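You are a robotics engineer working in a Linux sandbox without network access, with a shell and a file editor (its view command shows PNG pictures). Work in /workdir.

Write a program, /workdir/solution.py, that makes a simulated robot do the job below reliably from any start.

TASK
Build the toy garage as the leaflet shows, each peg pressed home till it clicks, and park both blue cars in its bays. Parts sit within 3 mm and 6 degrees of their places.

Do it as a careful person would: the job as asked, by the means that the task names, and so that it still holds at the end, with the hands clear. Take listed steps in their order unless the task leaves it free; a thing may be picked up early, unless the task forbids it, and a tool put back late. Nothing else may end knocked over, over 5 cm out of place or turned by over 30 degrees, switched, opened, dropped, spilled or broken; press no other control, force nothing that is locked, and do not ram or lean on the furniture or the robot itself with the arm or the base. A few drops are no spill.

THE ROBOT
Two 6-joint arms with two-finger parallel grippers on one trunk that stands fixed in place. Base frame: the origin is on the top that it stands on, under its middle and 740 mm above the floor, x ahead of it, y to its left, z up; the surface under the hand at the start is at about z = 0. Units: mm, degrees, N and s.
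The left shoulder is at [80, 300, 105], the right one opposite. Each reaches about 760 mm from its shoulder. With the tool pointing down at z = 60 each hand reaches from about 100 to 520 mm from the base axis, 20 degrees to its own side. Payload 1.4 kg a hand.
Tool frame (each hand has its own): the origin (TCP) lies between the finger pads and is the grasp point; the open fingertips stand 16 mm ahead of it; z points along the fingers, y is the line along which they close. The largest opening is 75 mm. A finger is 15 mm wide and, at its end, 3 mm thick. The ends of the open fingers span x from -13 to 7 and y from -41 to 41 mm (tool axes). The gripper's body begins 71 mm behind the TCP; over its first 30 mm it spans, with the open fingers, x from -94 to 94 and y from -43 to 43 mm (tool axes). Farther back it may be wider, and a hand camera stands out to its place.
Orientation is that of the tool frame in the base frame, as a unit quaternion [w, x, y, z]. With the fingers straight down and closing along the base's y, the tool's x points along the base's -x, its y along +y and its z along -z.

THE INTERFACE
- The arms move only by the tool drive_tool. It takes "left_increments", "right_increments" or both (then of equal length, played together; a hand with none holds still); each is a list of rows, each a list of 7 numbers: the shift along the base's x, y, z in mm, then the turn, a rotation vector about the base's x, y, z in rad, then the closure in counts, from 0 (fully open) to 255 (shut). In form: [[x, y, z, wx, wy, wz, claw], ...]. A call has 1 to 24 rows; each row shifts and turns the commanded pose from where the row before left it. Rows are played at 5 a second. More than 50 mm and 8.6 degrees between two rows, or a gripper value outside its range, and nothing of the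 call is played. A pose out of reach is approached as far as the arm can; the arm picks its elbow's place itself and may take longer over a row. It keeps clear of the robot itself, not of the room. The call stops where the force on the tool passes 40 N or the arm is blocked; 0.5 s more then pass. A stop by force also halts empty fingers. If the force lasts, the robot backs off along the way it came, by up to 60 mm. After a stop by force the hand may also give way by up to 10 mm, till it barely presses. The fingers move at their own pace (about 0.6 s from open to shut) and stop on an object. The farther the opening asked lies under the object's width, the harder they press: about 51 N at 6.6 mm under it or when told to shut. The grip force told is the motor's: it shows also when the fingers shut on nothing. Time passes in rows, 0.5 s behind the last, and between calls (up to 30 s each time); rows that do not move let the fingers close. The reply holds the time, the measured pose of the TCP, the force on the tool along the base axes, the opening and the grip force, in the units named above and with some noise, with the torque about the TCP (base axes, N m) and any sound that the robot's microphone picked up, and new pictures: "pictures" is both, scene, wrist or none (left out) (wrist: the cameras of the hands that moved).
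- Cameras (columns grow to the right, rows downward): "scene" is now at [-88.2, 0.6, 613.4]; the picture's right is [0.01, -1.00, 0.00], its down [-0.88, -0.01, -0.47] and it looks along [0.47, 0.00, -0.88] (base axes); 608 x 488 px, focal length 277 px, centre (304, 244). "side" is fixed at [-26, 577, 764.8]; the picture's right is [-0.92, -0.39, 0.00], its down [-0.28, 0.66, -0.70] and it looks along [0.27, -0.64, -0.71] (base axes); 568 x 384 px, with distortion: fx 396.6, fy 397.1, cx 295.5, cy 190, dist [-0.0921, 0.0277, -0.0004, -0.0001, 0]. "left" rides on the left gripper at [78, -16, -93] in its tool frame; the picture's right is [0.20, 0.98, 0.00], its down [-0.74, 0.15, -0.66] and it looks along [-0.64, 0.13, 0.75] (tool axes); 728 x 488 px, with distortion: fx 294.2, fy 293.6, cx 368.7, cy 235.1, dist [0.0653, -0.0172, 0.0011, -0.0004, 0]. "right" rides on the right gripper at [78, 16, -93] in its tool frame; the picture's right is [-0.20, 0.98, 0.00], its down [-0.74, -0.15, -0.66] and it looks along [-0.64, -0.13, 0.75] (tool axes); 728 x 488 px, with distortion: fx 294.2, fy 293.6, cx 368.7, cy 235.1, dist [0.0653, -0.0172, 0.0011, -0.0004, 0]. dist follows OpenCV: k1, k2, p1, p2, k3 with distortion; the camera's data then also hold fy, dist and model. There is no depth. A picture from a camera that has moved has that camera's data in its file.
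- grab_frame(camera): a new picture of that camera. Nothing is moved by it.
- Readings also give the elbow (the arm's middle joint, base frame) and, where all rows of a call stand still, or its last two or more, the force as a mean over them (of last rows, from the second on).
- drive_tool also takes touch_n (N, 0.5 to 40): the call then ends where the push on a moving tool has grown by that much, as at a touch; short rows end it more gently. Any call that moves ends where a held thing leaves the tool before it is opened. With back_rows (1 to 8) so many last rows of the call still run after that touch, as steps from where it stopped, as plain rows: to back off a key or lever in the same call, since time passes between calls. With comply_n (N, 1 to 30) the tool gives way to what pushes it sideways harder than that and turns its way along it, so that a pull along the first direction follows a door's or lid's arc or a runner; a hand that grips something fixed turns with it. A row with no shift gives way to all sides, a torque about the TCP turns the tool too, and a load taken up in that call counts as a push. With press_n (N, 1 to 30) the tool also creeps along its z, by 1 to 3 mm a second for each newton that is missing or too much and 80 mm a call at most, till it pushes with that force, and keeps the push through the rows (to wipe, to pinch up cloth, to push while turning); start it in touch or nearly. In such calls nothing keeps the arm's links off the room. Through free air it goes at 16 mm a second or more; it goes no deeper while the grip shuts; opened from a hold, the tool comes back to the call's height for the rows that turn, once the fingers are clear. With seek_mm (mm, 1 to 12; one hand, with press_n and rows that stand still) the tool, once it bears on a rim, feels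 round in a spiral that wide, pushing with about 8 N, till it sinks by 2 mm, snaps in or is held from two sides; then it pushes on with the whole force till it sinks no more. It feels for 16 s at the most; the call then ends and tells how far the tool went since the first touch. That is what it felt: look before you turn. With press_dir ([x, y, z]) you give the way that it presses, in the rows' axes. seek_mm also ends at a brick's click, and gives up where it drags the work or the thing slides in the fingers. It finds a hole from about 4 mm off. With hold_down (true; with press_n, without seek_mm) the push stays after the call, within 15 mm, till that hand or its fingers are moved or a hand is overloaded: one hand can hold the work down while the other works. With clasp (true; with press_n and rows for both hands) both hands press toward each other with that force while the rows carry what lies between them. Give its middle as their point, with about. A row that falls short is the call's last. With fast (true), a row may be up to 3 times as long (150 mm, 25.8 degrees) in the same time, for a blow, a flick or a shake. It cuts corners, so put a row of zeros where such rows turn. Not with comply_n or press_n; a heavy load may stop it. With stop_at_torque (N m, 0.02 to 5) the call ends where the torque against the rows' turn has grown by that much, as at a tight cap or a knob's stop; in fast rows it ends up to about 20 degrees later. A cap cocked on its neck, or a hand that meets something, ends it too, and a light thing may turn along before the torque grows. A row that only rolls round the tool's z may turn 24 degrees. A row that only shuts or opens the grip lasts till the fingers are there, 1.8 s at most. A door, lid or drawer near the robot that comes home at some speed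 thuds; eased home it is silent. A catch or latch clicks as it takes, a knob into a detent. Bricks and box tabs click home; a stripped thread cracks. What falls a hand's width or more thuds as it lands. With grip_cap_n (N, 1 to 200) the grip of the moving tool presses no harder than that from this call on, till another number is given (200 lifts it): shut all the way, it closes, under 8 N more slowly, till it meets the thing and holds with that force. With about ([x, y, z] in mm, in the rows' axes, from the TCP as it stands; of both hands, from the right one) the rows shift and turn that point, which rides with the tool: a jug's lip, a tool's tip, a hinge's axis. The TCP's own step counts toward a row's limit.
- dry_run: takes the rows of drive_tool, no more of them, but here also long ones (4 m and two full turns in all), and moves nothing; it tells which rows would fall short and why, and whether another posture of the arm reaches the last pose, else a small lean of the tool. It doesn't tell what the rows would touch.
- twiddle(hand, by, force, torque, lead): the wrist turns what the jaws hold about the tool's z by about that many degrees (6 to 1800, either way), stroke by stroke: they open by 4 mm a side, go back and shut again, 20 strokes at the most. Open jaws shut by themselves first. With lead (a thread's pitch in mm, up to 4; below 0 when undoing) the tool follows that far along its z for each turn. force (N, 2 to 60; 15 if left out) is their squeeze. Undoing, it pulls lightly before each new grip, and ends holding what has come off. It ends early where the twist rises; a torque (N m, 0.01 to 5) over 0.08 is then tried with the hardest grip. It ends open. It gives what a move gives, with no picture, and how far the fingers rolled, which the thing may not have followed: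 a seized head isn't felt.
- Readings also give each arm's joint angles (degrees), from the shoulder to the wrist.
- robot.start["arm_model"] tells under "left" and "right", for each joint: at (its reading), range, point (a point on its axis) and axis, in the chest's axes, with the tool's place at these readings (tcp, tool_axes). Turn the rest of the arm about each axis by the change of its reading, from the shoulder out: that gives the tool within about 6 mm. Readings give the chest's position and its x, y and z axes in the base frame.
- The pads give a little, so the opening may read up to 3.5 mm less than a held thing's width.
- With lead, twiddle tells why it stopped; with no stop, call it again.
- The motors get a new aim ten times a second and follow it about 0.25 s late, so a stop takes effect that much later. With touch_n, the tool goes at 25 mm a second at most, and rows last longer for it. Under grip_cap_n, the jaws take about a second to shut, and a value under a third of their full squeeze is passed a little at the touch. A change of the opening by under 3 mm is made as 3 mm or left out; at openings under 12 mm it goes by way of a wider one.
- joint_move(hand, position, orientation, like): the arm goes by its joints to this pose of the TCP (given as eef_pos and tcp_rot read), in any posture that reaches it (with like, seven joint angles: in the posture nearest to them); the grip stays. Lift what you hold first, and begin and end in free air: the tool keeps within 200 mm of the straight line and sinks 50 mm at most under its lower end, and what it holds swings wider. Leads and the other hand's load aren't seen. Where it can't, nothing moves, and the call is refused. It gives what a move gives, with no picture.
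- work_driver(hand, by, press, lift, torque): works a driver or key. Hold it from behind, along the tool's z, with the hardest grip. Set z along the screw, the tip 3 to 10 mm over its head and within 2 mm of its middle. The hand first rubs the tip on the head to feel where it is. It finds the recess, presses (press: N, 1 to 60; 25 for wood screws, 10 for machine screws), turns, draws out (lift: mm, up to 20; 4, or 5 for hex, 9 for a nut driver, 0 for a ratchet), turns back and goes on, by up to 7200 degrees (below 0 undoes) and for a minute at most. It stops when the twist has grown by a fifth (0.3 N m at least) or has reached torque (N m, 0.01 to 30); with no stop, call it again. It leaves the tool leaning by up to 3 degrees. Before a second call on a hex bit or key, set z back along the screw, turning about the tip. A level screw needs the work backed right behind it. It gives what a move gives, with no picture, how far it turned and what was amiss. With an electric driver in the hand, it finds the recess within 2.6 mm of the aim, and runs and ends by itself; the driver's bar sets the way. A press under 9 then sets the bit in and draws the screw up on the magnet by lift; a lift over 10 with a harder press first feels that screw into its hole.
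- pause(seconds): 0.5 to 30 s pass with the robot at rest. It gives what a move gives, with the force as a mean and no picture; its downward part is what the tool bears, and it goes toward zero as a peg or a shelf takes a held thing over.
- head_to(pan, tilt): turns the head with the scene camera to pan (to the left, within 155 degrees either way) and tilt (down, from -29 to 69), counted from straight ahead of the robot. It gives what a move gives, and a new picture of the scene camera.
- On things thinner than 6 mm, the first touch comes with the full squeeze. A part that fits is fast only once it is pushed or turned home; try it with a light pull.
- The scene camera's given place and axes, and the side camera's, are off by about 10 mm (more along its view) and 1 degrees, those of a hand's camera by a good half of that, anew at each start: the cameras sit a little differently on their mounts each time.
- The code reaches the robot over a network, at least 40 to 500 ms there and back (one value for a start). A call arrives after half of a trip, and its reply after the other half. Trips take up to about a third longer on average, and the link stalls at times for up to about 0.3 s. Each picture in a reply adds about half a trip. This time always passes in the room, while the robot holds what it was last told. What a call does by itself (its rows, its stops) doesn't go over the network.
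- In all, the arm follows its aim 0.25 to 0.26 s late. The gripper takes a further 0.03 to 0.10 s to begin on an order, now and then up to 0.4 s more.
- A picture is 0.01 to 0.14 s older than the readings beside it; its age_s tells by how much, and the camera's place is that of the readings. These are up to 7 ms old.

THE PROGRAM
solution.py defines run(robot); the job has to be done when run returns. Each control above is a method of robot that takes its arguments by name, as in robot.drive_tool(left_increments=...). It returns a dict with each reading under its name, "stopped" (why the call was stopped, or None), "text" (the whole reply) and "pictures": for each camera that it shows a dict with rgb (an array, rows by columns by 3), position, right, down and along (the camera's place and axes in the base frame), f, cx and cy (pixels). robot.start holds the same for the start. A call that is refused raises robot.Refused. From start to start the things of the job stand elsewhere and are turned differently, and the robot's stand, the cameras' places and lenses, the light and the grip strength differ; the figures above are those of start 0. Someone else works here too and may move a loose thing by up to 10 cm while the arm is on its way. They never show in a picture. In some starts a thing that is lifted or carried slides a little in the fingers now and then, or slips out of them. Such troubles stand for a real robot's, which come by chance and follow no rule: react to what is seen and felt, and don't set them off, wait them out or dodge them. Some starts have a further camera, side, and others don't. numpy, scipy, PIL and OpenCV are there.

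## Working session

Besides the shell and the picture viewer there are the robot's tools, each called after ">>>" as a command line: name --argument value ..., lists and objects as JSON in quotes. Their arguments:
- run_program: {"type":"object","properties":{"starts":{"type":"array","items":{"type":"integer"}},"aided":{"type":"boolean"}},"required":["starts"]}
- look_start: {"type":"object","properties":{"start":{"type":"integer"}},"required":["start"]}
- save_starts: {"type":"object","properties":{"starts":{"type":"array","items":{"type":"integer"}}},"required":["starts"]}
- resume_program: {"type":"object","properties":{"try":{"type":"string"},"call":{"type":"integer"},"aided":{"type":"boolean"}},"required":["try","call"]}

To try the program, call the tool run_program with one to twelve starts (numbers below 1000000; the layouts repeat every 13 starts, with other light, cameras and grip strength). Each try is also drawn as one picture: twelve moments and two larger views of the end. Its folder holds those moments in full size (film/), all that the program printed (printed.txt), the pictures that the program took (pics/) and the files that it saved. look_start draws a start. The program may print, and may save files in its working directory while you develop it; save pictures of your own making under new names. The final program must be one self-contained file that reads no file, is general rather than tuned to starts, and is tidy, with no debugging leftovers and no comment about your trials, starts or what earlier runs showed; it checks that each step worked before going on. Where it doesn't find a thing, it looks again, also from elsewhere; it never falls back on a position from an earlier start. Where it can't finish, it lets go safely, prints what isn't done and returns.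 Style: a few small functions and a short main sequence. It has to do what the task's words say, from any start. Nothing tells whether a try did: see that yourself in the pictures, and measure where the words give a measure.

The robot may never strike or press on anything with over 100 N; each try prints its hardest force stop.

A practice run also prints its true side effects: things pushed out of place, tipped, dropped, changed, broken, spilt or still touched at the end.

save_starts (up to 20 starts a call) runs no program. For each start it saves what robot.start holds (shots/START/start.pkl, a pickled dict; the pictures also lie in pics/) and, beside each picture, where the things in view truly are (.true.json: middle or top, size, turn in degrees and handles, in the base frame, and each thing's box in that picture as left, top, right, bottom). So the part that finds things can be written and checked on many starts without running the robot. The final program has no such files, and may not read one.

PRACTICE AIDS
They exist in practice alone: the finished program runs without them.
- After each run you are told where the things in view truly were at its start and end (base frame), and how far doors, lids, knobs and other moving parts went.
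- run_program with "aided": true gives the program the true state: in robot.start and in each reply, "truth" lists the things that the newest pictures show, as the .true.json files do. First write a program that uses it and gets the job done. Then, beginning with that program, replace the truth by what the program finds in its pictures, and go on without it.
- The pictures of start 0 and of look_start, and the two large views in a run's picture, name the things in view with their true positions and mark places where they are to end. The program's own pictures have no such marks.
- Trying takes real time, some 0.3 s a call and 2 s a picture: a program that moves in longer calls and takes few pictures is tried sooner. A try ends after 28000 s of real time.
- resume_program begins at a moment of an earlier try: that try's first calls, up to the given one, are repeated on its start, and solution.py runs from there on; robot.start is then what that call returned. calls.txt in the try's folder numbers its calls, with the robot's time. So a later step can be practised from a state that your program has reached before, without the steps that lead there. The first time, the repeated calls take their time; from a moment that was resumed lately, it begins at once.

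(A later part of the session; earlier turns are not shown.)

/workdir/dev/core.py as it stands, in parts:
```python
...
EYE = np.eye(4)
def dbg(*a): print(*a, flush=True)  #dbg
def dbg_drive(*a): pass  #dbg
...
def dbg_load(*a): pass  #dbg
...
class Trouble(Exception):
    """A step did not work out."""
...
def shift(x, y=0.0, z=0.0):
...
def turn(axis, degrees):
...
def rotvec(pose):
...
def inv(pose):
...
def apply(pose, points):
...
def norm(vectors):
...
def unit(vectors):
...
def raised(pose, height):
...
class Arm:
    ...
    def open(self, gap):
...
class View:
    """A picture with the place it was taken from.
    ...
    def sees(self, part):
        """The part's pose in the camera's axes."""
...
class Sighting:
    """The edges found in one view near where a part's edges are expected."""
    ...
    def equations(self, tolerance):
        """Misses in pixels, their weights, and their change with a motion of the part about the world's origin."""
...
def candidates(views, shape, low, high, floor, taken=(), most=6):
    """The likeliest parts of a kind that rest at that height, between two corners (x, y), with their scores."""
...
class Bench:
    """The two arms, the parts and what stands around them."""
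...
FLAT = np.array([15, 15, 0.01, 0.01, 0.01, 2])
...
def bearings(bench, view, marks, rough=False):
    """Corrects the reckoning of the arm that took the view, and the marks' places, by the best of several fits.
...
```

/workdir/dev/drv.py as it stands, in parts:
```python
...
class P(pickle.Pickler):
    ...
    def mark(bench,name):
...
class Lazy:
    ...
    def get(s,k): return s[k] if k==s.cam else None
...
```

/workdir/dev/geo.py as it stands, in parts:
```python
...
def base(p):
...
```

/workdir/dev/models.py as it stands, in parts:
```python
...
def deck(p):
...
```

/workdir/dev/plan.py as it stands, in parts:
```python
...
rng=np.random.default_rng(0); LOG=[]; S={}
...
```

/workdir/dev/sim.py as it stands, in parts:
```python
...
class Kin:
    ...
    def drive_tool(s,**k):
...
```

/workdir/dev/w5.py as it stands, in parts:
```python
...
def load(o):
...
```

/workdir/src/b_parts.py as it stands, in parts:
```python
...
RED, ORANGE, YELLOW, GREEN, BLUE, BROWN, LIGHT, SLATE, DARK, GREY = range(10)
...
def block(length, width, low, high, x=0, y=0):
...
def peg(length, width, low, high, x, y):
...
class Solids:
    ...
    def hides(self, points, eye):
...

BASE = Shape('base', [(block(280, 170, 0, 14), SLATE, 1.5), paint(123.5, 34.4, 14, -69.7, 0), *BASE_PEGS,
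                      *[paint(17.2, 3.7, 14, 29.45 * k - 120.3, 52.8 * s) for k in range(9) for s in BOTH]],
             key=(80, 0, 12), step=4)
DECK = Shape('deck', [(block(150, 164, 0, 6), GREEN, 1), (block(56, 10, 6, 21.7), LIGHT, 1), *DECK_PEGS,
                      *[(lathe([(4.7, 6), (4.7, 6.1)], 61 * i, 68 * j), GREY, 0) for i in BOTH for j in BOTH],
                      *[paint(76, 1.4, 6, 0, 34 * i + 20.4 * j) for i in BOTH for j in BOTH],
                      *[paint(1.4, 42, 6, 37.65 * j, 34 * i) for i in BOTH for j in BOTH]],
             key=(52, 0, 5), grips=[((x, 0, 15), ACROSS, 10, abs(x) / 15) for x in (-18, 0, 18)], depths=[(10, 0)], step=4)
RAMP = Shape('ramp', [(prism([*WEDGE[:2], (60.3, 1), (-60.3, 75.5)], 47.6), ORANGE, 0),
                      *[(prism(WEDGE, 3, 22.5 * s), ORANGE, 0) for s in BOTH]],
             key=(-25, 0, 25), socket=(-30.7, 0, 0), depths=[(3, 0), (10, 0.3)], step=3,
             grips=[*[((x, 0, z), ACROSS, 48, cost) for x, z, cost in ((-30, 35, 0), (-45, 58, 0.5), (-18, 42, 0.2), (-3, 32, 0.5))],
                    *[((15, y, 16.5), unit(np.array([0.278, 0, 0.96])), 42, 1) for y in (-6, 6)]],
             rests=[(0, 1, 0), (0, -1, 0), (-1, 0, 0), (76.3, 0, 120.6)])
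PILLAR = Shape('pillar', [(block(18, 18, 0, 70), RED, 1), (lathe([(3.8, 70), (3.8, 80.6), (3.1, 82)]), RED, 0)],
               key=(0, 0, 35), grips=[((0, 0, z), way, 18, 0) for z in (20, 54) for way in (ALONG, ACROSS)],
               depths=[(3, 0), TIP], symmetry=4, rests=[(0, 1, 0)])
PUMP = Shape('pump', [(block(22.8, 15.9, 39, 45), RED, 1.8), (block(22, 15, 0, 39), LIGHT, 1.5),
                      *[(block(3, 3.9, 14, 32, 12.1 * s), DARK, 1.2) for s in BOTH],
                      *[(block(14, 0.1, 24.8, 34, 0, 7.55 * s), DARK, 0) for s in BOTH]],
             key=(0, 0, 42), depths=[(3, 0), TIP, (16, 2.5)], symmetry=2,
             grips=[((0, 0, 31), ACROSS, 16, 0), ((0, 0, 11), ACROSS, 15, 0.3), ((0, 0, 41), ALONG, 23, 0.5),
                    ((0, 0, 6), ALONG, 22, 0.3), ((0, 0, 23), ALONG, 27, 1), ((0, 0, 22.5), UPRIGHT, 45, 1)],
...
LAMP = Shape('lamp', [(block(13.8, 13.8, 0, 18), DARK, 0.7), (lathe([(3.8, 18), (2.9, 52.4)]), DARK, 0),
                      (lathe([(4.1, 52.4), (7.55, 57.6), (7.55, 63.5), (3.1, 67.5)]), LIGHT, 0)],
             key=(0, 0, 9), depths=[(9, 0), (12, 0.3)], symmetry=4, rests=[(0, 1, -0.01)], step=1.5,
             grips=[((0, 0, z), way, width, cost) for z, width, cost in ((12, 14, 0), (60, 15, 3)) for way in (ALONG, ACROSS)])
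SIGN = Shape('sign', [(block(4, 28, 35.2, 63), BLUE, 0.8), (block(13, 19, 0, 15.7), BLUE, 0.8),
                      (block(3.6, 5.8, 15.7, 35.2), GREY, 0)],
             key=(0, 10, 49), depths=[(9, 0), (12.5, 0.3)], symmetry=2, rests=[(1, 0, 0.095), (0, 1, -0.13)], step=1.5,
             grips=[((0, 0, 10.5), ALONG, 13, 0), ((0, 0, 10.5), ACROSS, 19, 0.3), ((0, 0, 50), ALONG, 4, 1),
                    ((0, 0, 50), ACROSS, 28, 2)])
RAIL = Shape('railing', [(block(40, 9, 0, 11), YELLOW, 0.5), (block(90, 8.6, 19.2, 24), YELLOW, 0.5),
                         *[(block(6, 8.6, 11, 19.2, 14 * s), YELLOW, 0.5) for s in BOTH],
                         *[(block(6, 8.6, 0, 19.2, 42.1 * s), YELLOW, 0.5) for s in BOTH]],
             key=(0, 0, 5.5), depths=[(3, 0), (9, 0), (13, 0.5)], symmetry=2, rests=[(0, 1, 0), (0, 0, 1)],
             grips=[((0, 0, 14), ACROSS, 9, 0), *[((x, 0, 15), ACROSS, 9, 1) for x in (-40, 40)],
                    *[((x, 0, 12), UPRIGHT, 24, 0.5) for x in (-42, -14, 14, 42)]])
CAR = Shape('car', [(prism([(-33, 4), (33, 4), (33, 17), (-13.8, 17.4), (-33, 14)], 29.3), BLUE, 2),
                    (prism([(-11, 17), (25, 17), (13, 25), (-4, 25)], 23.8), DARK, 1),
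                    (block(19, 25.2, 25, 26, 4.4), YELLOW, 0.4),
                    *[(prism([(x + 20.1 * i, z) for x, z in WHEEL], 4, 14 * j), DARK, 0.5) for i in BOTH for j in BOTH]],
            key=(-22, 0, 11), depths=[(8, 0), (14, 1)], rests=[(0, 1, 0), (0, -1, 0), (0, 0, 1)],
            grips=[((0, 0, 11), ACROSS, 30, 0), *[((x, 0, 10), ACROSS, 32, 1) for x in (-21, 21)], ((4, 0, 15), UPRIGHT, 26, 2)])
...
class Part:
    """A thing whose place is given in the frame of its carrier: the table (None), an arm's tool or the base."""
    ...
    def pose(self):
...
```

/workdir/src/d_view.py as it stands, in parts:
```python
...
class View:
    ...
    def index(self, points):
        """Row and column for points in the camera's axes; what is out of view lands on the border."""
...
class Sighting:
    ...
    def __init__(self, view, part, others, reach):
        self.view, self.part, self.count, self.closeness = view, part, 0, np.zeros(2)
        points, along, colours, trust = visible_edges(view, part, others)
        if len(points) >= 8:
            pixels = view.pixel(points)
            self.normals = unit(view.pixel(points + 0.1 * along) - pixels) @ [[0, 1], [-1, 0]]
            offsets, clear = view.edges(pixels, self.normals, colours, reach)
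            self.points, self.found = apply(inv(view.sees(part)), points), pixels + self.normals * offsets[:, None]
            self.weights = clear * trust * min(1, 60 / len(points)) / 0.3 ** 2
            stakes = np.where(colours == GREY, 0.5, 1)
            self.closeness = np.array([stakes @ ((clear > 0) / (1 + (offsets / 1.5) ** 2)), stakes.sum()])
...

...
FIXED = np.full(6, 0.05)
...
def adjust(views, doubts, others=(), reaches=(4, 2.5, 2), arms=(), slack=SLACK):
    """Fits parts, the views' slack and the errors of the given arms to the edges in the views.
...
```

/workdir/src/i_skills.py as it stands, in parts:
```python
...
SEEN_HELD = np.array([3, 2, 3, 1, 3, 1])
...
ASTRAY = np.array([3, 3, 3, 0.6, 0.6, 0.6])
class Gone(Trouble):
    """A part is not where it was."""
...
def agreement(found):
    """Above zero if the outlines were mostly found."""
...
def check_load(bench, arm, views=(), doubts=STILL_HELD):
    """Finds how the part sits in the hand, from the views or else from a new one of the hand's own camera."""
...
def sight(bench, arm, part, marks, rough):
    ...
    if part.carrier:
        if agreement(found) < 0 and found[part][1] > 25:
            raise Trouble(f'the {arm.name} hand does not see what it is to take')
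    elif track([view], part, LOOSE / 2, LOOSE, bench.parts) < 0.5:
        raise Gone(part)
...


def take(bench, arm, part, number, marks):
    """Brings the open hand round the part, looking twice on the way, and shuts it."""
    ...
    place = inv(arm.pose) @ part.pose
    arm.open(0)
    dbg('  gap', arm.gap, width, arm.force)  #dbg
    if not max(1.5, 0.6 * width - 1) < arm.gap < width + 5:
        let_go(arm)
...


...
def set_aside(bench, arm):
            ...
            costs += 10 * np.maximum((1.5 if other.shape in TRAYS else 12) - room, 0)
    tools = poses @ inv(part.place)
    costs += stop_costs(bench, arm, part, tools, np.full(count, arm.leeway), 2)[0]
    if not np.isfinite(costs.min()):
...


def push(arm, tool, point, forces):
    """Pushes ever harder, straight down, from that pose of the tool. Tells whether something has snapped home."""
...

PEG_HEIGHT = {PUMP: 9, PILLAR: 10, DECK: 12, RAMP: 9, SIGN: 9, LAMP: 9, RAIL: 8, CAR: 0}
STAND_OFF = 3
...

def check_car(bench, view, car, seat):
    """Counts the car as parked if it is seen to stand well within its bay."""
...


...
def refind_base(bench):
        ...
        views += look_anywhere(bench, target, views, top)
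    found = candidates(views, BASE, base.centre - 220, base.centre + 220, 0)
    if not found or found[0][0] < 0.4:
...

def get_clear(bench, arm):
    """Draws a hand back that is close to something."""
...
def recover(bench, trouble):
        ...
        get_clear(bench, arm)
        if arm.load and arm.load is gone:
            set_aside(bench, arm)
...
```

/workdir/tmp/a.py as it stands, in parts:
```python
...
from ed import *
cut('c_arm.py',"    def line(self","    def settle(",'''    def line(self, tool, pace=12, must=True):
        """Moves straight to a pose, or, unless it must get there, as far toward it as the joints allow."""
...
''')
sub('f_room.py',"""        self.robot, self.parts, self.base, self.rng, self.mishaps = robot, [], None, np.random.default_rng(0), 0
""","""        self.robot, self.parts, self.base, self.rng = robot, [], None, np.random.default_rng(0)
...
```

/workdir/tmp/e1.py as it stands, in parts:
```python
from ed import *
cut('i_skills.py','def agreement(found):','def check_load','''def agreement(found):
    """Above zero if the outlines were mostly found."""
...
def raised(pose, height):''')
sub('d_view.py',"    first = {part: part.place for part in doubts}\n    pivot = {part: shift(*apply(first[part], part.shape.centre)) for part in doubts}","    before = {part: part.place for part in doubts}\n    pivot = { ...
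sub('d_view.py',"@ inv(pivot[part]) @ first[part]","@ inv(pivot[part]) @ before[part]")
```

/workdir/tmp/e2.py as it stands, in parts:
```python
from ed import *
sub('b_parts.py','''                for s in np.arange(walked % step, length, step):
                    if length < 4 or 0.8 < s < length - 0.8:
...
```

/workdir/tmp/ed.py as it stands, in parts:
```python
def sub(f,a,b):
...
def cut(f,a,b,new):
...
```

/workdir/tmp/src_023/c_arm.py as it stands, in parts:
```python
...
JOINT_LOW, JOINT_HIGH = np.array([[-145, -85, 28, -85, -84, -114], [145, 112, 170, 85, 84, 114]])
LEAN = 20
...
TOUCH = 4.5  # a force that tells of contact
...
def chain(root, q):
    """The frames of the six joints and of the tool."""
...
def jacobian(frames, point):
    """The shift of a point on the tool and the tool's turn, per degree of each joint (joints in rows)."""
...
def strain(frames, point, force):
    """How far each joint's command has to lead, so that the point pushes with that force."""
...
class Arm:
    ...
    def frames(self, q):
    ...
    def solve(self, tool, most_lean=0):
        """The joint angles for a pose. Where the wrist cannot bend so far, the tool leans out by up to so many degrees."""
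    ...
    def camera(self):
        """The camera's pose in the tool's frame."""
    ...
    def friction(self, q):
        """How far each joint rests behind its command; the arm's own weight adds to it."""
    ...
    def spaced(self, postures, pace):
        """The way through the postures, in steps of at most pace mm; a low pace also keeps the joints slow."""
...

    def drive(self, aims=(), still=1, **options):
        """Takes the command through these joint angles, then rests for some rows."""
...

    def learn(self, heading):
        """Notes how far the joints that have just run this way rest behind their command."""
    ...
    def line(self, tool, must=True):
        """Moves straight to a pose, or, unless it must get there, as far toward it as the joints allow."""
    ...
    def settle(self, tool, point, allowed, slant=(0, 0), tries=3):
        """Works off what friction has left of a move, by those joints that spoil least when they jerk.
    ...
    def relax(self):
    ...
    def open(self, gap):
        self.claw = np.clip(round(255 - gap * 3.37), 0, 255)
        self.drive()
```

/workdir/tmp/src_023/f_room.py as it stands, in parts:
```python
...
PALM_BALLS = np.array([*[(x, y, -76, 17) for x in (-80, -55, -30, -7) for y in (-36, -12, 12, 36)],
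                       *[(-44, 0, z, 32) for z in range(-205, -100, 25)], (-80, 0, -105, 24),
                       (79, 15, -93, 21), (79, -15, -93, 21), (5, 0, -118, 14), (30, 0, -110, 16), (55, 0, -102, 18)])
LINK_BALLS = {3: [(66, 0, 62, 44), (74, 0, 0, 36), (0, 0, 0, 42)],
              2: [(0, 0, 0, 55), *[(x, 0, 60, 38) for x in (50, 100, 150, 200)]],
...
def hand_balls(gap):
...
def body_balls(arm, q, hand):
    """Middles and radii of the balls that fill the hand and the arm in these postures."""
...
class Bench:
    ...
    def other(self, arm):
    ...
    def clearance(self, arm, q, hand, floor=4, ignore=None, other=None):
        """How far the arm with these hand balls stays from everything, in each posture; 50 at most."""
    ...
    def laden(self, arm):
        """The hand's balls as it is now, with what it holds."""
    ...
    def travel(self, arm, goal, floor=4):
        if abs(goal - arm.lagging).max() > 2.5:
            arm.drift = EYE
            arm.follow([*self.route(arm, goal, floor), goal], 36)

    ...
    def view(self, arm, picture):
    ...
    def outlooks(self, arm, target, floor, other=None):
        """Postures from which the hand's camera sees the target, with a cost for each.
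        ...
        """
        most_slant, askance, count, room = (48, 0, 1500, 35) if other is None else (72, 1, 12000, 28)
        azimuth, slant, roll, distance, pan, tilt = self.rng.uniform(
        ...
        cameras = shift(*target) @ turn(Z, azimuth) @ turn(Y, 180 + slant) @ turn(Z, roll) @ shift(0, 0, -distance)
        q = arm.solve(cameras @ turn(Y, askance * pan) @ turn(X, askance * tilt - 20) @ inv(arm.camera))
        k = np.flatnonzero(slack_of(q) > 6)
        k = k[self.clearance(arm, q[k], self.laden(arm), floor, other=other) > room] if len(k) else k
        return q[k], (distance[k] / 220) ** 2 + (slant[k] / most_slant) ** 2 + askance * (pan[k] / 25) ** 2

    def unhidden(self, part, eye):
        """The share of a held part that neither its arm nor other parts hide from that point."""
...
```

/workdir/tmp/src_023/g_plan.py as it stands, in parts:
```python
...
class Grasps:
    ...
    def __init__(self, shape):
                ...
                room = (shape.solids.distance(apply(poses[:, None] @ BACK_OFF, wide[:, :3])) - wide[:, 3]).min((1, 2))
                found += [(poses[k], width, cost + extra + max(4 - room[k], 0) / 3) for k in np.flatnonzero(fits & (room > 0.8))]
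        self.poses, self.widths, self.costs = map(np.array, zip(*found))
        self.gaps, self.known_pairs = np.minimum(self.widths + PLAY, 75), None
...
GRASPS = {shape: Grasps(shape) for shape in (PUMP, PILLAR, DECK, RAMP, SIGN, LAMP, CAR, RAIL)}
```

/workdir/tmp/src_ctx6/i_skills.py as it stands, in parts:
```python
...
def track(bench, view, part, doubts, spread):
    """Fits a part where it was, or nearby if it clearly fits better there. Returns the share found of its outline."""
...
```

View /workdir/tmp/m.png

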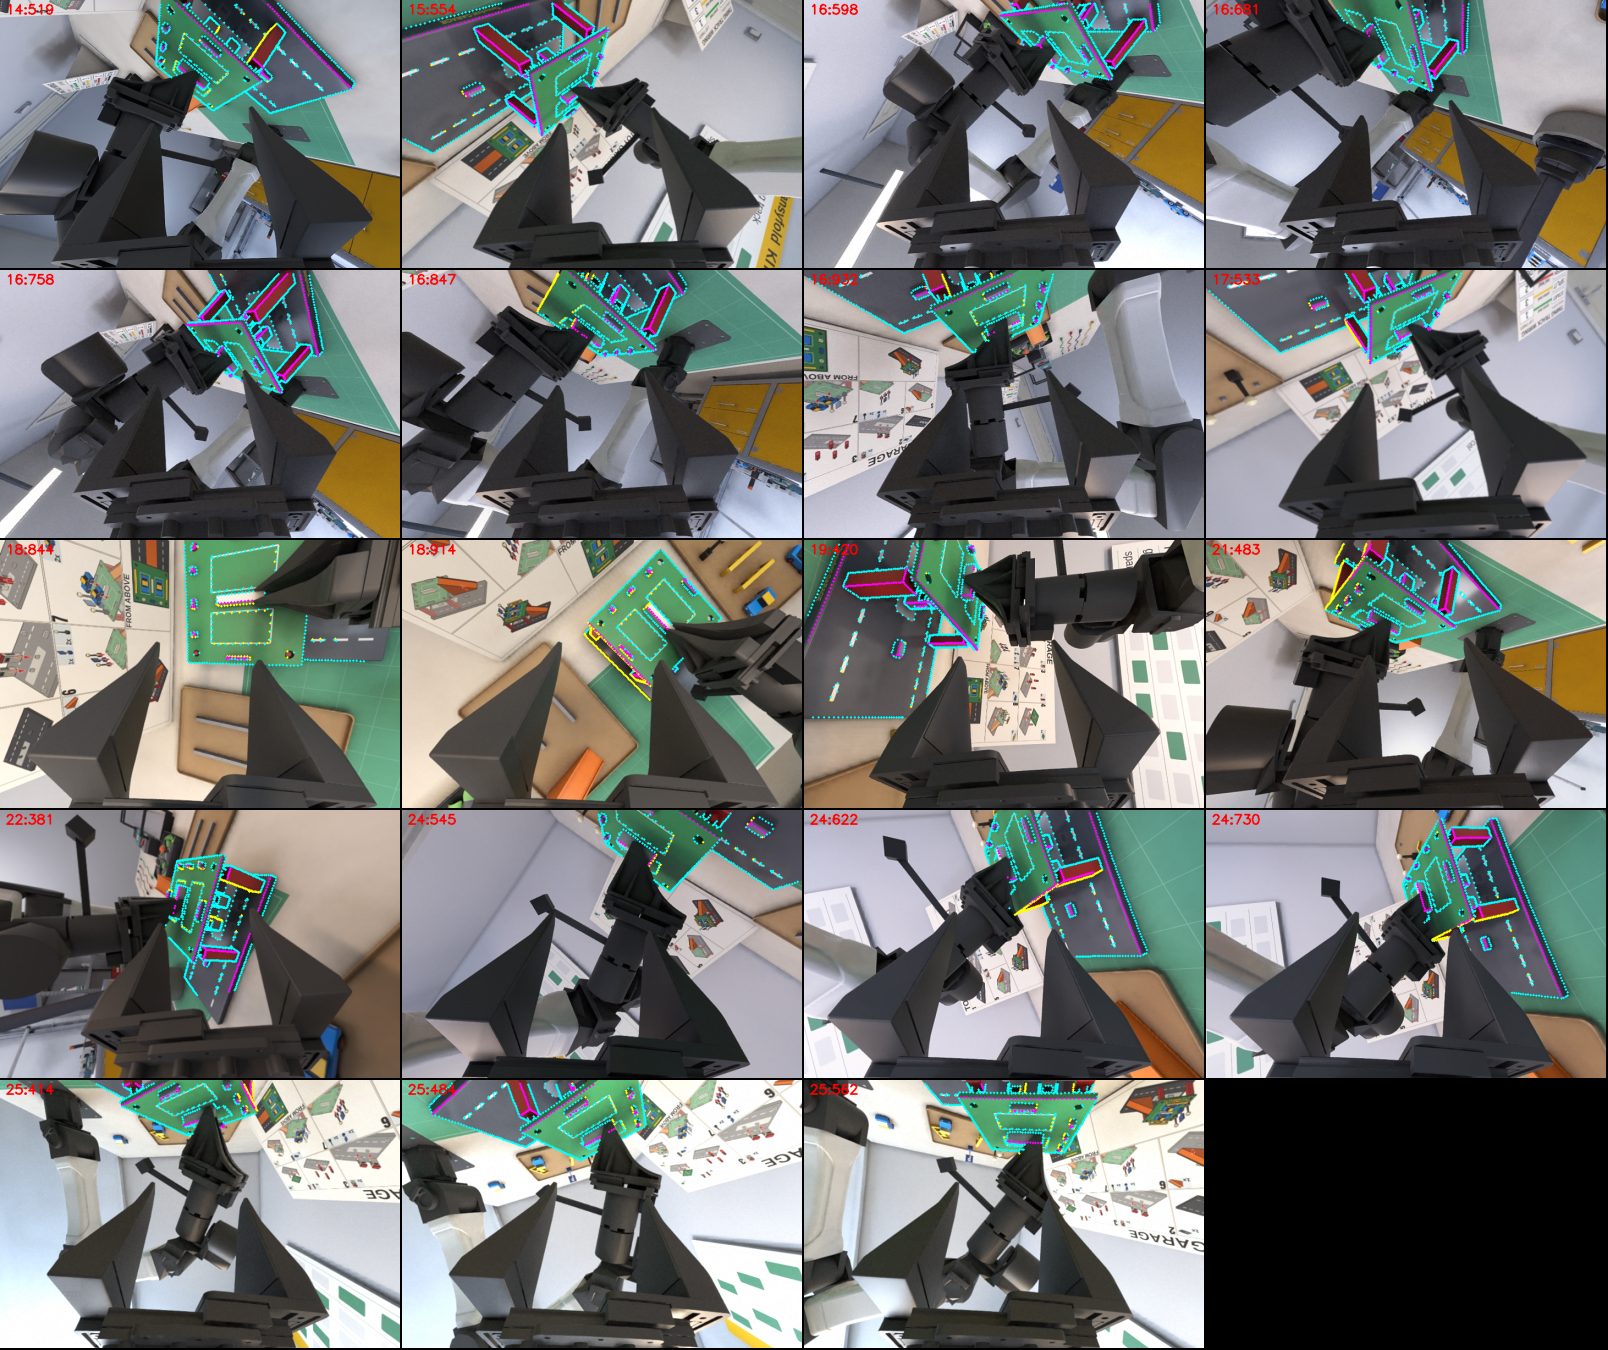

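```bash
cd /workdir/dev; cat > w7.py <<'E'
# mean outward residual (mm) by feature of the deck and base
from w5 import *
import collections
top=sys.argv[1]=='deck'
L=[o for o in pickle.load(open('/workdir/tmp/looks023.pkl','rb')) if o['phase']=='seat' and o['rough'] and (o['kind'] in('sign','lamp','car','railing'))==top]
G=collections.defaultdict(list)
for o in L:
    bench,arm,v,marks=load(o); bearings(bench,v,marks,True)
    for p in marks:
        if p.shape not in (DECK,BASE,PILLAR): continue
        s=Sighting(v,p,bench.parts,2.5)
        if not s.count: continue
        m,w,_=s.equations(1.0); P=apply(v.sees(p),s.points); mm=-m*norm(P)/v.focal[0]*(P[:,2]/norm(P))**1.5
        for q,r,k in zip(s.points,mm,w/s.weights.max()):
            x,y,z=abs(q)
            if p.shape is DECK: g=('edge x' if x>74 else 'edge y')+(' top' if z>3 else ' low') if x>74 or y>81 else 'hole' if x>55 and y>62 else 'divider' if y<5.5 and x<29 else 'paint' if z<6.3 and x<39 and y<56 else 'peg'
            elif p.shape is BASE: g=('edge x' if x>138 else 'edge y')+(' top' if z>7 else ' low') if x>138 or y>83 else 'paint' if z<14.3 else 'peg'
            else: g='pin' if z>70.5 else 'top' if z>68.5 else 'side'
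            G[p.shape.name,g].append((r,k))
for g,A in sorted(G.items()):
    A=np.array(A); print(g,len(A),'%.2f'%np.average(A[:,0],weights=A[:,1]),'w %.2f'%A[:,1].mean())
E
python w7.py deck & python w7.py base; wait
```

```text
('deck', 'divider') 3817 -0.01 w 0.46
('deck', 'edge x low') 628 0.05 w 0.28
('deck', 'edge x top') 2884 0.01 w 0.75
('deck', 'edge y low') 801 0.07 w 0.45
('deck', 'edge y top') 3316 0.09 w 0.61
('deck', 'hole') 311 0.11 w 0.58
('deck', 'paint') 4605 0.02 w 0.31
('deck', 'peg') 3755 -0.03 w 0.30
('base', 'edge x low') 349 -0.05 w 0.15
('base', 'edge x top') 3137 -0.11 w 0.67
('base', 'edge y low') 1308 -0.13 w 0.27
('base', 'edge y top') 6231 -0.12 w 0.63
('base', 'paint') 7470 0.03 w 0.69
('base', 'peg') 3454 0.07 w 0.40
('pillar', 'pin') 1375 0.04 w 0.53
('pillar', 'side') 8086 -0.16 w 0.46
('pillar', 'top') 1861 -0.04 w 0.44
```

```bash
cd /workdir/tmp; cat > e3.py <<'E'
from ed import *
# ---- models
sub('b_parts.py',"block(280, 170, 0, 14), SLATE","block(279.8, 169.8, 0, 14), SLATE")
sub('b_parts.py',"block(150, 164, 0, 6), GREEN","block(150.5, 164.6, 0, 6), GREEN")
# ---- arm
cut('c_arm.py','    def drive(self, aims','    def learn(','''    def drive(self, aims=(), still=1, beyond=2.7, **options):
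        """Takes the command through these joint angles, up to so far beyond my limits, then rests for some rows."""
        way = self.spaced([self.aim, *np.clip(np.reshape(aims, (-1, 6)), JOINT_LOW - beyond, JOINT_HIGH + beyond)], 45)
        way = np.r_[way, np.tile(way[-1], (still, 1))]
        poses = chain(self.foot, way)[-1]
        steps = np.c_[np.diff(poses[:, :3, 3], axis=0), np.radians(rotvec(poses[1:] @ inv(poses[:-1])))]
        for k in range(0, len(steps), 24):
            rows = {self.name + '_increments': [[*map(float, step), int(self.claw)] for step in steps[k:k + 24]]}
            try:
                if np.ptp(way[k:k + 25], axis=0).max() > 3 and 'fall short' in self.robot.dry_run(**rows)['text']:
                    if beyond > 0:
                        return self.drive(way[k + 1:], 0, -0.5, **options)
                    raise Trouble(f'the {self.name} arm cannot go that way')
                reply = self.robot.drive_tool(**rows, **options)
            except self.robot.Refused as refusal:
                raise Trouble(f'the {self.name} arm refuses: {refusal}')
            self.take(reply)
            self.heard += reply.get('heard', '')
            dbg_drive(self, rows, options, reply)  #dbg
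            self.aim = self.q if reply['stopped'] else way[:k + 25][-1]
            if reply['stopped']:
                raise Trouble(f'the {self.name} arm was stopped: {reply["stopped"]}')

'''.replace('beyond my limits','beyond the usual limits'))
sub('c_arm.py','''        self.claw = np.clip(round(255 - gap * 3.37), 0, 255)
        self.drive()
''','''        self.claw = np.clip(round(255 - gap * 3.37), 0, 255)
        self.drive()

    def shut(self):
        """Shuts the fingers, again and again till they come no closer."""
        for _ in range(4):
            before = self.gap
            self.open(0)
            if self.gap > before - 0.5:
                break

    def forget(self):
        """Drops what holds only near the present posture. A lasting lag means that the command has crept."""
        self.drift, self.aim, self.sag = EYE, self.aim - 0.15 * self.sag, 0.85 * self.sag
''')
sub('f_room.py',"            arm.drift = EYE\n","            arm.forget()\n")
# ---- room
sub('f_room.py',"(-80, 0, -105, 24),\n","(-80, 0, -105, 24),\n                       *[(x, y, -64, 11) for x in (-84, -62) for y in (-44, 44)], (-84, -18, -64, 11), (-84, 18, -64, 11),\n")
cut('f_room.py','        most_slant, askance, count, room','        q = arm.solve(cameras','''        most_slant, askance, count, room = (48, 0, 1500, 35) if other is None else (72, 1, 20000, 32)
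        azimuth, slant, roll, distance, pan, tilt = self.rng.uniform(
            [0, 0, 0, 190, -30, -10], [360, most_slant, 360, 360 + 40 * askance, 30, 26], (count, 6)).T
        cameras = shift(*target) @ turn(Z, azimuth) @ turn(Y, 180 + slant) @ turn(Z, roll) @ shift(0, 0, -distance)
''')
sub('f_room.py',"(slant[k] / most_slant) ** 2 + askance * (pan[k] / 25) ** 2","(slant[k] / most_slant) ** 2")
cut('f_room.py','    def unhidden(',None,'''    def unhidden(self, holder, points, eye):
        """Which of the points neither an arm, nor what it holds, nor the garage hides from the eye."""
        middles, radii = body_balls(holder, holder.lagging, hand_balls(holder.gap))
        along = (middles - eye) @ unit(points - eye).T
        aside = norm(middles - eye)[:, None] ** 2 - along ** 2
        hidden = ((aside < (radii[:, None] + 2.5) ** 2) & (along < norm(points - eye))).any(0)
        for part in self.parts:
            if part.carrier:
                hidden |= part.shape.solids.hides(*(apply(inv(part.pose), p) for p in (points, eye)))
        return ~hidden


''')
# ---- views
sub('d_view.py',"stakes = np.where(colours == GREY, 0.5, 1)","stakes = np.where(colours == GREY, 0.5, 1) * norm(np.cross(along, unit(points)))")
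# ---- grasps
sub('g_plan.py','''                found += [(poses[k], width, cost + extra + max(4 - room[k], 0) / 3) for k in np.flatnonzero(fits & (room > 0.8))]
''','''                sights = unit(apply(poses, (78, 0, -93)) - shape.centre)
                end_on = np.maximum(0.7 - norm(shape.size * np.sqrt(1 - sights ** 2)) / norm(shape.size), 0)
                costs = cost + extra + np.maximum(4 - room, 0) / 3 + 12 * end_on
                found += [(poses[k], width, costs[k]) for k in np.flatnonzero(fits & (room > 0.8))]
''')
# ---- skills
sub('i_skills.py','''        if agreement(found) < 0 and found[part][1] > 25:
''','''        if agreement(found) < 0 and found[part][1] > 25:
            track([view], part, SEEN_HELD, SEEN_HELD * [1, 1, 1, 1, 3, 1], bench.parts)
''')
sub('i_skills.py',"    arm.open(0)\n    dbg('  gap'","    arm.shut()\n    dbg('  gap'")
sub('i_skills.py',"< arm.gap < width + 5:","< arm.gap < width + 3:")
sub('i_skills.py','''    tools = poses @ inv(part.place)
    costs += stop_costs''','''    corners = apply(poses, part.shape.box)
    feet = np.min([norm(corners[..., :2] - a.foot[:2, 3]).min(1) - 100 for a in bench.arms], 0)
    costs += 10 * np.maximum(20 - np.minimum(feet, bench.room.distance(apply(poses, part.shape.points[:90])).min(1)), 0) * (
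        np.arange(count) > 0)
    tools = poses @ inv(part.place)
    costs += stop_costs''')
cut('i_skills.py',"PEG_HEIGHT = {","def check_car",'''PEG_HEIGHT = {PUMP: 9, PILLAR: 10, DECK: 12, RAMP: 9, SIGN: 9, LAMP: 9, RAIL: 8, CAR: 2}
STAND_OFF = 3
SHOULDER = np.eye(6)[1]


class Seating:
    """Bringing a held part into its seat. bias: by how much the seat is taken to be off where it is seen."""

    def __init__(self, bench, part, seat):
        self.bench, self.part, self.seat, self.arm, self.bias = bench, part, seat, part.carrier, np.zeros(3)
        self.contact, self.lookers = PEG_HEIGHT[part.shape], [self.arm]
        self.marks = [p for p in bench.parts if bench.base in (p, p.carrier) and (p.place[Z, 3] > 80) == (seat[Z, 3] > 85)]

    @property
    def home(self):
        """The tool's pose when the part is seated."""
        return shift(*self.bias) @ self.bench.base.pose @ self.seat @ inv(self.part.place)

    @property
    def point(self):
        """The socket, in the tool's frame."""
        return apply(self.part.place, self.part.shape.socket)

    @property
    def socket(self):
        return apply(self.arm.pose, self.point)

    @property
    def off(self):
        """How far the socket is from its place."""
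        return self.socket - apply(self.home, self.point)

    def look(self, rough=False):
        views = [self.bench.look(arm) for arm in self.lookers]
        views = [view for view in views if agreement(bearings(self.bench, view, self.marks, rough)) > 5]
        if not views:
            raise Gone(self.bench.base)
        check_load(self.bench, self.arm, views[-1:])
        if len(views) > 1:
            self.cross_check(*views)
        dbg('  off', self.off, rotvec(self.arm.pose @ inv(self.home)))  #dbg

    def cross_check(self, watching, own):
        """Puts the socket where the two views agree, each counting little along its own line of sight."""
        seen, others = Part(self.part.shape, self.part.pose), [part for part in self.bench.parts if part is not self.part]
        fit = track([watching], seen, ASTRAY, ASTRAY, others)
        if fit > 0.55:
            sights = unit(np.array([view.pose[:3, 3] for view in (watching, own)]) - self.socket)
            theirs, mine = np.eye(3) - 0.95 * sights[:, None] * sights[..., None]
            miss = apply(seen.pose, self.part.shape.socket) - self.socket
            self.arm.drift = shift(*np.linalg.solve(theirs + mine, theirs @ miss)) @ self.arm.drift
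            dbg('      cross', round(fit, 2), miss, np.linalg.solve(theirs + mine, theirs @ miss))  #dbg
        dbg_load(self.bench, self.arm, [watching], fit)  #dbg

    def call_watcher(self):
        """Has the other hand look on from another side; for the deck, which hides its seat, that hand alone looks."""
        bench, watcher, socket = self.bench, self.bench.other(self.arm), self.socket
        postures, costs = bench.outlooks(watcher, socket, 30, self.arm.lagging)
        if len(postures):
            watcher.open(75)
            lens, cameras = bench.look(watcher), watcher.frames(postures)[-1] @ watcher.camera
            around = bench.rng.permutation(np.concatenate([apply(mark.pose, mark.shape.points) for mark in self.marks]))
            around = around[norm(around - socket) < self.part.shape.radius + 70]
            points = np.r_[apply(self.part.pose, self.part.shape.points[:50]), around[:50]]
            framed = lens.free[lens.index(apply(inv(cameras), points))] > 160
            own = unit(apply(self.arm.pose, self.arm.camera[:3, 3]) - socket)
            costs += 3 * (unit(cameras[:, :3, 3] - socket) @ own) ** 2 + abs(postures - watcher.lagging).sum(1) / 400
            costs -= bench.clearance(watcher, postures, bench.laden(watcher), -50, other=self.arm.lagging) / 8
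            costs -= 12 * framed.mean(1)
            best = min(np.argsort(costs)[:120], key=lambda k: costs[k] - 12 * (
                framed[k] & bench.unhidden(self.arm, points, cameras[k, :3, 3])).mean())
            dbg('  watcher', len(postures), cameras[best, :3, 3] - socket, framed[best].mean(), bench.unhidden(self.arm, points, cameras[best, :3, 3]).mean())  #dbg
            bench.travel(watcher, postures[best], 30)
            self.lookers = [watcher] if self.part.shape is DECK else [watcher, self.arm]

    def approach(self):
        """Comes to stand just over the seat; the ramp comes from the side, to keep off the deck."""
        aside = shift(*self.bench.base.pose[:3, X] * 16 * (self.part.shape is RAMP))
        self.bench.travel(self.arm, self.arm.solve(aside @ raised(self.home, self.contact + 28), LEAN))
        if self.part.shape is DECK or self.bench.mishaps:
            self.call_watcher()
        self.look(rough=True)
        self.arm.line(raised(self.home, self.contact + STAND_OFF + 2.5))

    def lift(self):
        """Takes the part off whatever it touches."""
        self.arm.line(raised(self.arm.pose, max(self.contact + STAND_OFF + 2 - self.off[Z], 4)))

    def aim(self):
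        """Lines the socket up on the arc that the shoulder alone will take it. Returns its rise per degree."""
        if self.off[Z] < self.contact + 1 or self.arm.force[Z] > TOUCH:
            self.lift()
        arc = jacobian(self.arm.frames(self.arm.lagging), self.socket)[1]
        slant, lean = arc[:2] / arc[Z], min(2, 55 / self.part.shape.radius)
        goal = shift(*slant * (STAND_OFF + self.contact * (self.part.shape is CAR)), self.contact + STAND_OFF) @ self.home
        self.arm.settle(goal, self.point, [0.45, 0.45, 1.5, 1.3 * lean, 1.3 * lean, 0.8 * lean], slant, 4)
        dbg('  aimed', self.bias, self.off, rotvec(self.arm.pose @ inv(self.home)))  #dbg
        return arc[Z]

    def lower(self, height):
        """Aims, then brings the socket down toward that height by the shoulder."""
        arm, rise = self.arm, self.aim()
        strokes = np.linspace(0, (height - self.off[Z]) / rise, 5)[:, None]
        arm.drive(arm.q + arm.sag + SHOULDER * (arm.friction(arm.q) + strokes), 2)
        dbg('  pecked', self.off, arm.force)  #dbg

    def jiggle(self):
        """Rubs the part round on what it has landed on, and looks where that has left it."""
        arm = self.arm
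        circle = turn(Z, np.arange(0, 720, 45))[:, :3, X] * min(2.2, 1 + 0.3 * arm.force[Z])
        arm.drive([*[arm.aim + strain(arm.frames(arm.q), self.socket, force) for force in circle], arm.aim])
        dbg('  jiggled', self.off, arm.force)  #dbg
        if self.off[Z] > self.contact - 4:
            self.look()

    def press(self):
        """Pushes the part down its peg. Tells whether it is home: the deck, which has no catch, when it is low enough."""
        self.bias = self.bias + (self.off - np.clip(self.off, -0.7, 0.7)) * [1, 1, 0]
        self.arm.line(self.home)
        dbg('  down', self.off, self.arm.force)  #dbg
        if self.part.shape is DECK:
            push(self.arm, self.home, self.point, (6, 12))
            self.look()
            return (self.off + self.bias)[Z] < 4 and norm(rotvec(self.arm.pose @ inv(self.home))) < 2.5
        return push(self.arm, self.home, self.point, (10, 17, 22, 27, 31))

    def search(self, tries):
        """Tries where the peg most likely is, by what is seen and by where the part has landed so far."""
        sight = unit(apply(self.lookers[-1].pose, self.lookers[-1].camera[:3, 3]) - self.socket)
        pegs = self.bench.rng.normal(size=(2000, 4)) @ np.r_[0.6 * np.eye(3), [1.7 / len(self.lookers) * sight]]
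        near, odds = abs(pegs[:, None, :2] - pegs[:300, :2]).max(2) < 0.9, np.ones(len(pegs))
        for k in range(tries):
            self.bias = np.average(pegs, 0, odds * near[:, (odds @ near).argmax()]) * (k > 0)
            self.look()
            self.lower(self.contact - 6)
            misses = [self.off + self.bias - pegs]
            if self.off[Z] > self.contact - 4:
                self.jiggle()
                misses.append(self.off + self.bias - pegs)
            if self.off[Z] < self.contact - 3 and self.press():
                return True
            odds *= np.where(abs(np.array(misses)[..., :2]).max(2).min(0) < 1, 0.25, 1)
            odds *= np.exp(-(misses[-1][:, Z] - self.contact) ** 2 / 2) + 0.05
            self.lift()
        return False

    def press_home(self):
        self.approach()
        if self.lookers == [self.arm]:
            if self.search(2):
                return
            self.arm.line(raised(self.arm.pose, 6))
            self.call_watcher()
            self.look(rough=True)
        if not self.search(6):
            raise Trouble(f'the {self.part.shape.name} does not go home')

    def set_down(self):
        self.approach()
        self.look()
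        self.lower(-2)
        self.arm.relax()


''')
cut('i_skills.py','''    found = candidates(views, BASE, base.centre - 220''','def get_clear','''    cue = next((part for part in bench.parts if part.shape is DECK and part.carrier is base), base)
    local = inv(base.pose) @ cue.pose
    found = candidates(views, cue.shape, cue.centre - 220, cue.centre + 220, local[Z, 3])
    if not found or found[0][0] < 0.4:
        raise Trouble('the base is not to be seen')
    place = max(found[0][1].place @ turn(Z, [0, 180]), key=lambda pose: pose[:3, X] @ cue.pose[:3, X]) @ inv(local)
    base.place = raised(place, -place[Z, 3])
    adjust(views, {cue: FIXED, base: FLAT}, bench.parts, (12, 8, 5, 3, 2), slack=ASTRAY / 2)


''')
sub('i_skills.py',"        if arm.load and arm.load is gone:","        if arm.load and (arm.load is gone or bench.mishaps % 3 == 0):")
E
python e3.py; cd ..; python build.py; cat dev/plan.py; python - <<'E'
import sys; sys.path.insert(0,'/workdir/dev')
from drv import *
for s,g in GRASPS.items(): print(s.name,len(g.poses),np.percentile(g.costs,[10,50,90]))
E
```

```text
# planner test without robot: perfect tracking, noisy grasps
from drv import *
import os
def cache():
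    f='/workdir/tmp/pairs.pkl'; old=pickle.load(open(f,'rb')) if os.path.exists(f) else {}; new={}
    for s,g in GRASPS.items():
        key=(s.name,g.poses.round(3).tobytes(),g.gaps.tobytes())
        if key in old: g.known_pairs=old[key]
        new[key]=g.pairs()
    if set(new)!=set(old): pickle.dump(new,open(f,'wb'))
cache()
rng=np.random.default_rng(0); LOG=[]; S={}
core.BACKLASH[:]=0
def drive(self,aims=(),still=1,**o):
    aims=np.reshape(aims,(-1,6)); S['rows']+=len(aims)+still
    if len(aims): self.q=self.lagging=self.aim=aims[-1]
def follow(self,postures,pace):
    way=self.spaced([self.lagging,*postures],pace); b=S['bench']
    self.drive(way[1:])
def settle(self,tool,*a,**k):
    q=self.solve(tool)
    if slack_of(q)>-3: self.drive([q])
def open_(self,gap):
    self.gap=gap if gap else self.leeway-PLAY-0.9 if self.leeway<75 else 47
Arm.drive,Arm.follow,Arm.settle,Arm.open,Arm.relax=drive,follow,settle,open_,lambda s:None
Arm.friction=lambda s,q:np.zeros(np.shape(q))
Bench.look=lambda s,arm:arm
core.bearings=lambda bench,view,marks,rough=False:{p:(1,100) for p in marks}
core.track=lambda *a:1
core.check_car=lambda bench,view,car,seat:(setattr(car,'carrier',bench.base),setattr(car,'place',seat))
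def check_load(bench,arm,views=(),doubts=None):
    if doubts is not None: arm.load.place=twist(rng.normal(size=6)*[1,0,1,0,1.2,0])@inv(arm.grasp)
core.check_load=check_load
def push(arm,tool,point,f): return True
core.push=push
Seating.peck=lambda s,o:(s.aim(o),True)[1]
core.dbg=lambda *a:LOG.append(a)
def load(st):
    f=f'/workdir/tmp/b{st}.pkl'; T=truth_of(st)
    if os.path.exists(f): bench=undump(f)
    else:
        bench=undump('/workdir/tmp/b1.pkl'); bench.parts=[p for p in bench.parts if p.shape in TRAYS]
    for shape in missing(bench):
        for t in T:
            if KINDS.get(t['name']) is shape and not any(p.shape is shape and norm(p.centre-t['centre'])<25 for p in bench.parts):
                p=truth_part(t); p.place=raised(p.place,-2)
                if t['tilt']>5: p.place=min((truth_part(t,sg).place for sg in (1,-1)),key=lambda M:abs(apply(M,shape.corners)[:,2].min()-3))
                bench.parts.append(p)
                if shape is BASE: bench.base=p
    for p in bench.parts: p.source=p.pose
    bench.mishaps=0; bench.middle=bench.base.centre[1]; bench.fence(max(440,*[p.centre[0]+20 for p in bench.parts]))
    for a in bench.arms: a.q=a.lagging=a.aim=a.parked; a.sag=np.zeros(6); a.__dict__.pop('friction',0); a.rubbing=FRICTION; a.load=None; a.gap=75; a.force=np.zeros(3)
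    return bench
def job(bench,verbose=False):
    S['bench']=bench; S['rows']=0; out=[]
    for shape,seat in list(jobs(bench)):
        LOG.clear(); err=''
        for bench.mishaps in range(3):
            try: mount(bench,shape,seat); break
            except Trouble as e:
                err+=' !'+str(e)
                if verbose: print(traceback.format_exc()[-700:]); [print(*l) for l in LOG]
        else:
            for a in bench.arms: a.load=None; a.q=a.lagging=a.aim=a.parked
            p=next(p for p in bench.parts if p.shape is shape and p.carrier is not bench.base); p.carrier,p.place=bench.base,seat; err+=' FAILED'
        d=[l for l in LOG if l[0]=='  direct']; h=sum(l[0]=='hand over' for l in LOG)
        out.append(f"{shape.name[:3]}{'H'*h}:{d[-1][2].min() if d else -1:.0f}{d[-1][1][0] if d else ''}{''.join(f'(w{l[1]} {l[3]:.1f})' for l in LOG if l[0]=='  watcher')}{err}")
    return ' '.join(out)
if __name__=='__main__':
    for a in sys.argv[1:]:
        st,_,yaw=a.partition(':'); bench=load(int(st.rstrip('v'))); t=time.time()
        rng=np.random.default_rng(int(os.environ.get('SEED',0))); bench.rng=np.random.default_rng(int(os.environ.get('SEED',0)))
        if yaw: bench.base.place=bench.base.place@turn(Z,float(yaw))
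        print(a,'base',bench.base.centre[:2].round(),rotvec(bench.base.pose)[2].round(),job(bench,'v' in st),round(time.time()-t),flush=True)
pump 710 [0.5 1.8 3.5]
pillar 380 [0.   0.8  4.69]
deck 56 [0.41 1.57 2.16]
ramp 399 [0.29 0.86 1.45]
sign 338 [0.3  2.   4.01]
lamp 384 [0.  3.  6.5]
car 258 [1.   2.   3.37]
railing 910 [0.5  1.42 5.36]
```

```bash
cd /workdir/dev; python - <<'E'
s=open('plan.py').read()
s=s.replace("Bench.look=lambda s,arm:arm","""START=pickle.load(open('/workdir/shots/0/start.pkl','rb')); LENS={}
def look(s,arm):
    if arm.name not in LENS: g=arm.gap; arm.gap=75; LENS[arm.name]=View(START['pictures'][arm.name],arm,np.zeros((0,4))); arm.gap=g
    return LENS[arm.name]
Bench.look=look; Seating.cross_check=lambda *a:None""")
s=s.replace("Seating.peck=lambda s,o:(s.aim(o),True)[1]","Seating.lower=lambda s,h:(s.aim(),s.arm.line(raised(s.home,max(h,0))))")
s=s.replace("{l[3]:.1f})","{l[3]:.1f} {l[4]:.1f} {l[2].round()})")
open('plan.py','w').write(s)
E
time (python plan.py 0 1 2 3 4 5 6 > ../tmp/a.txt 2>&1 & sleep 45; python plan.py 7 8 9 10 11 12 > ../tmp/b.txt 2>&1; wait); cat ../tmp/a.txt ../tmp/b.txt | sed 's/  */ /g'
```

```text
0 base [257. -7.] 45.0 pum:1r pumH:2l pil:1r pil:1r pil:2r pil:1r dec:0l(w113 1.0 0.6 [ 100. -234. 158.]) ram:1l sig:1r lam:1r lam:1r car:2r car:2r rai:1r raiH:1l 19
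1 base [328. 211.] -162.0 pumH:1l pumHH:1l pil:5l pil:3l pilHH:1l pilHH:1l dec:0l(w309 1.0 0.6 [ 57. -297. 122.]) ram:1l sig:11l lam:3l lam:2l car:2l carHH:2l raiH:2l raiH:2l 31
2 base [391. 197.] -98.0 pumH:1l pumH:1l pil:2l pil:2l pil:2l pilHH:1l dec:0l(w291 1.0 0.5 [-251. -148. 97.]) ramHH:2l sig:6l lam:2l lam:2l car:2l car:3l raiH:4l raiH:1l 28
3 base [321. 208.] -16.0 pumH:0l pumHHH:1l pil:1l pilHH:1l pilHH:1l pil:6r dec:10l(w399 1.0 0.6 [ 88. -264. 151.]) ramHH:1l sigHH:1l lam:2l lam:2l car:2l car:2l raiH:0l raiH:0l 35
4 base [305. 200.] -89.0 pumH:1l pumHH:1l pil:2l pil:1l pil:4l pilHH:0l dec:0l(w320 1.0 0.5 [-254. -83. 153.]) ramHH:1l sigHH:1l lam:2l lam:4l car:2l car:2l raiH:1l raiH:1l 28
5 base [308. 198.] -177.0 pumH:1l pumH:2l pil:3l pil:3l pil:5r pilHH:1l decH:2r(w111 1.0 0.3 [-58. 227. 199.]) ram:1l sig:6l lam:2l lam:2l carHH:2l carHHH:2l rai:2l rai:1l 23
6 base [290. 268.] -95.0 pum:1l pumH:1l pil:1l pil:1l pil:2l pilHH:0l dec:0l(w211 1.0 0.6 [-190. -255. 135.]) ramHH:1l sig:0l lam:1l lam:0l car:3l car:2l raiH:1l raiH:1l 26
7 base [246. 129.] -178.0 pumH:1l pumH:1l pil:4r pil:3l pil:2r pilHH:1l dec:0l(w436 1.0 0.7 [ 129. -284. 156.]) ram:1l sigHH:2l lam:2l lam:4l car:2r carHH:10l rai:1l raiH:1l 28
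8 base [287. 233.] 161.0 pumH:1l pumH:2l pil:2l pilHH:1l pil:2l pilHH:1l dec:0l(w405 1.0 0.6 [ 156. -279. 143.]) ramHH:4l(w388 1.0 0.4 [ -94. -249. 127.]) !no free way for the left arm sig:8l lam:1l lam:2l carHH:2l carHH:2l raiH:1l raiH:1l 33
9 base [220. -87.] -166.0 pum:1r pumH:2l pil:1r pil:2r pil:1r pil:1r dec:1l(w24 0.9 0.5 [ 136. -205. 214.]) ram:2l sig:2r lam:1r lam:2r carHH:2r carHH:2r raiHH:1r raiH:2l 24
10 base [333. 193.] 86.0 pumH:1l pumH:2l pil:2l pil:5r pil:2l pil:2r dec:0l(w272 1.0 0.6 [-247. -180. 103.]) ram:1l sig:4r lam:2l lam:3r car:3l car:2l raiH:2l raiH:1l 26
11 base [ 271. -195.] 82.0 pumHH:0r pumHH:0r pil:1r pil:1r pil:3r pil:12r decHH:1r(w176 1.0 0.6 [-192. 245. 111.]) ramH:0r sig:0r lam:0r lam:1r car:2r car:2r raiHH:1r raiHH:1r 30
12 base [ 306. -194.] -149.0 pumHH:1r pumHH:1r pil:2r pil:1r pil:1r pil:1r dec:0r(w424 1.0 0.7 [ 43. 268. 115.]) ram:2r sig:2r lam:2r lam:2r car:2r carHH:2r rai:1r raiHH:1r 21
real	3m27.205s
user	5m43.402s
sys	0m9.551s
```

```bash
cd /workdir/dev; cat > w8.py <<'E'
# things that changed place on the table while neither hand was near
import pickle,glob,sys,numpy as np
for d in sorted(glob.glob(f'/workdir/runs/{sys.argv[1]}_start*')):
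    log=pickle.load(open(d+'/log.pkl','rb')); prev=None
    for n,(name,k,r) in enumerate(log):
        T=r.get('truth')
        if not T: continue
        if prev:
            for t in T:
                c=[p for p in prev if p['name']==t['name']]
                if not c: continue
                p=min(c,key=lambda p:np.linalg.norm(np.subtract(p['centre'],t['centre']))); e=np.subtract(t['centre'],p['centre'])
                hand=min(np.linalg.norm(np.subtract(r[h+'_eef_pos'],t['centre'])) for h in('left','right'))
                if np.linalg.norm(e)>8 and abs(e[2])<4 and hand>70 and len(c)==sum(u['name']==t['name'] for u in T): print(d.split('start')[1],n,t['name'],p['centre'],e,t['yaw']-p['yaw'],round(hand))
        prev=T
E
python w8.py 023 | head -30; cat /workdir/solution.py
```

```text
import sys; sys.path.insert(0,'/workdir/dev')
from drv import *
def run(robot): wrap(robot,core.run)Traceback (most recent call last):
  File "/workdir/dev/w8.py", line 13, in <module>
    hand=min(np.linalg.norm(np.subtract(r[h+'_eef_pos'],t['centre'])) for h in('left','right'))
  File "/workdir/dev/w8.py", line 13, in <genexpr>
    hand=min(np.linalg.norm(np.subtract(r[h+'_eef_pos'],t['centre'])) for h in('left','right'))
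                                        ~^^^^^^^^^^^^^^
KeyError: 'left_eef_pos'
```

```bash
cd /workdir/dev; sed -i "s/for h in('left','right'))/for h in('left','right') if h+'_eef_pos' in r)/; s/if not T: continue/if not T or name!='drive_tool': continue/" w8.py; python w8.py 023 | head -30; python w8.py 022 | head
```

```text
25 90 pillar [468.0, -595.0, 46.0] [-1.  8.  0.] -2.0 96
11 86 fuel pump [346.0, -536.0, 12.0] [-51.  -7.   0.] 3.0 90
13 18 garage ramp [254.0, 289.0, 45.0] [ 4. 40.  0.] 1.0 154
```

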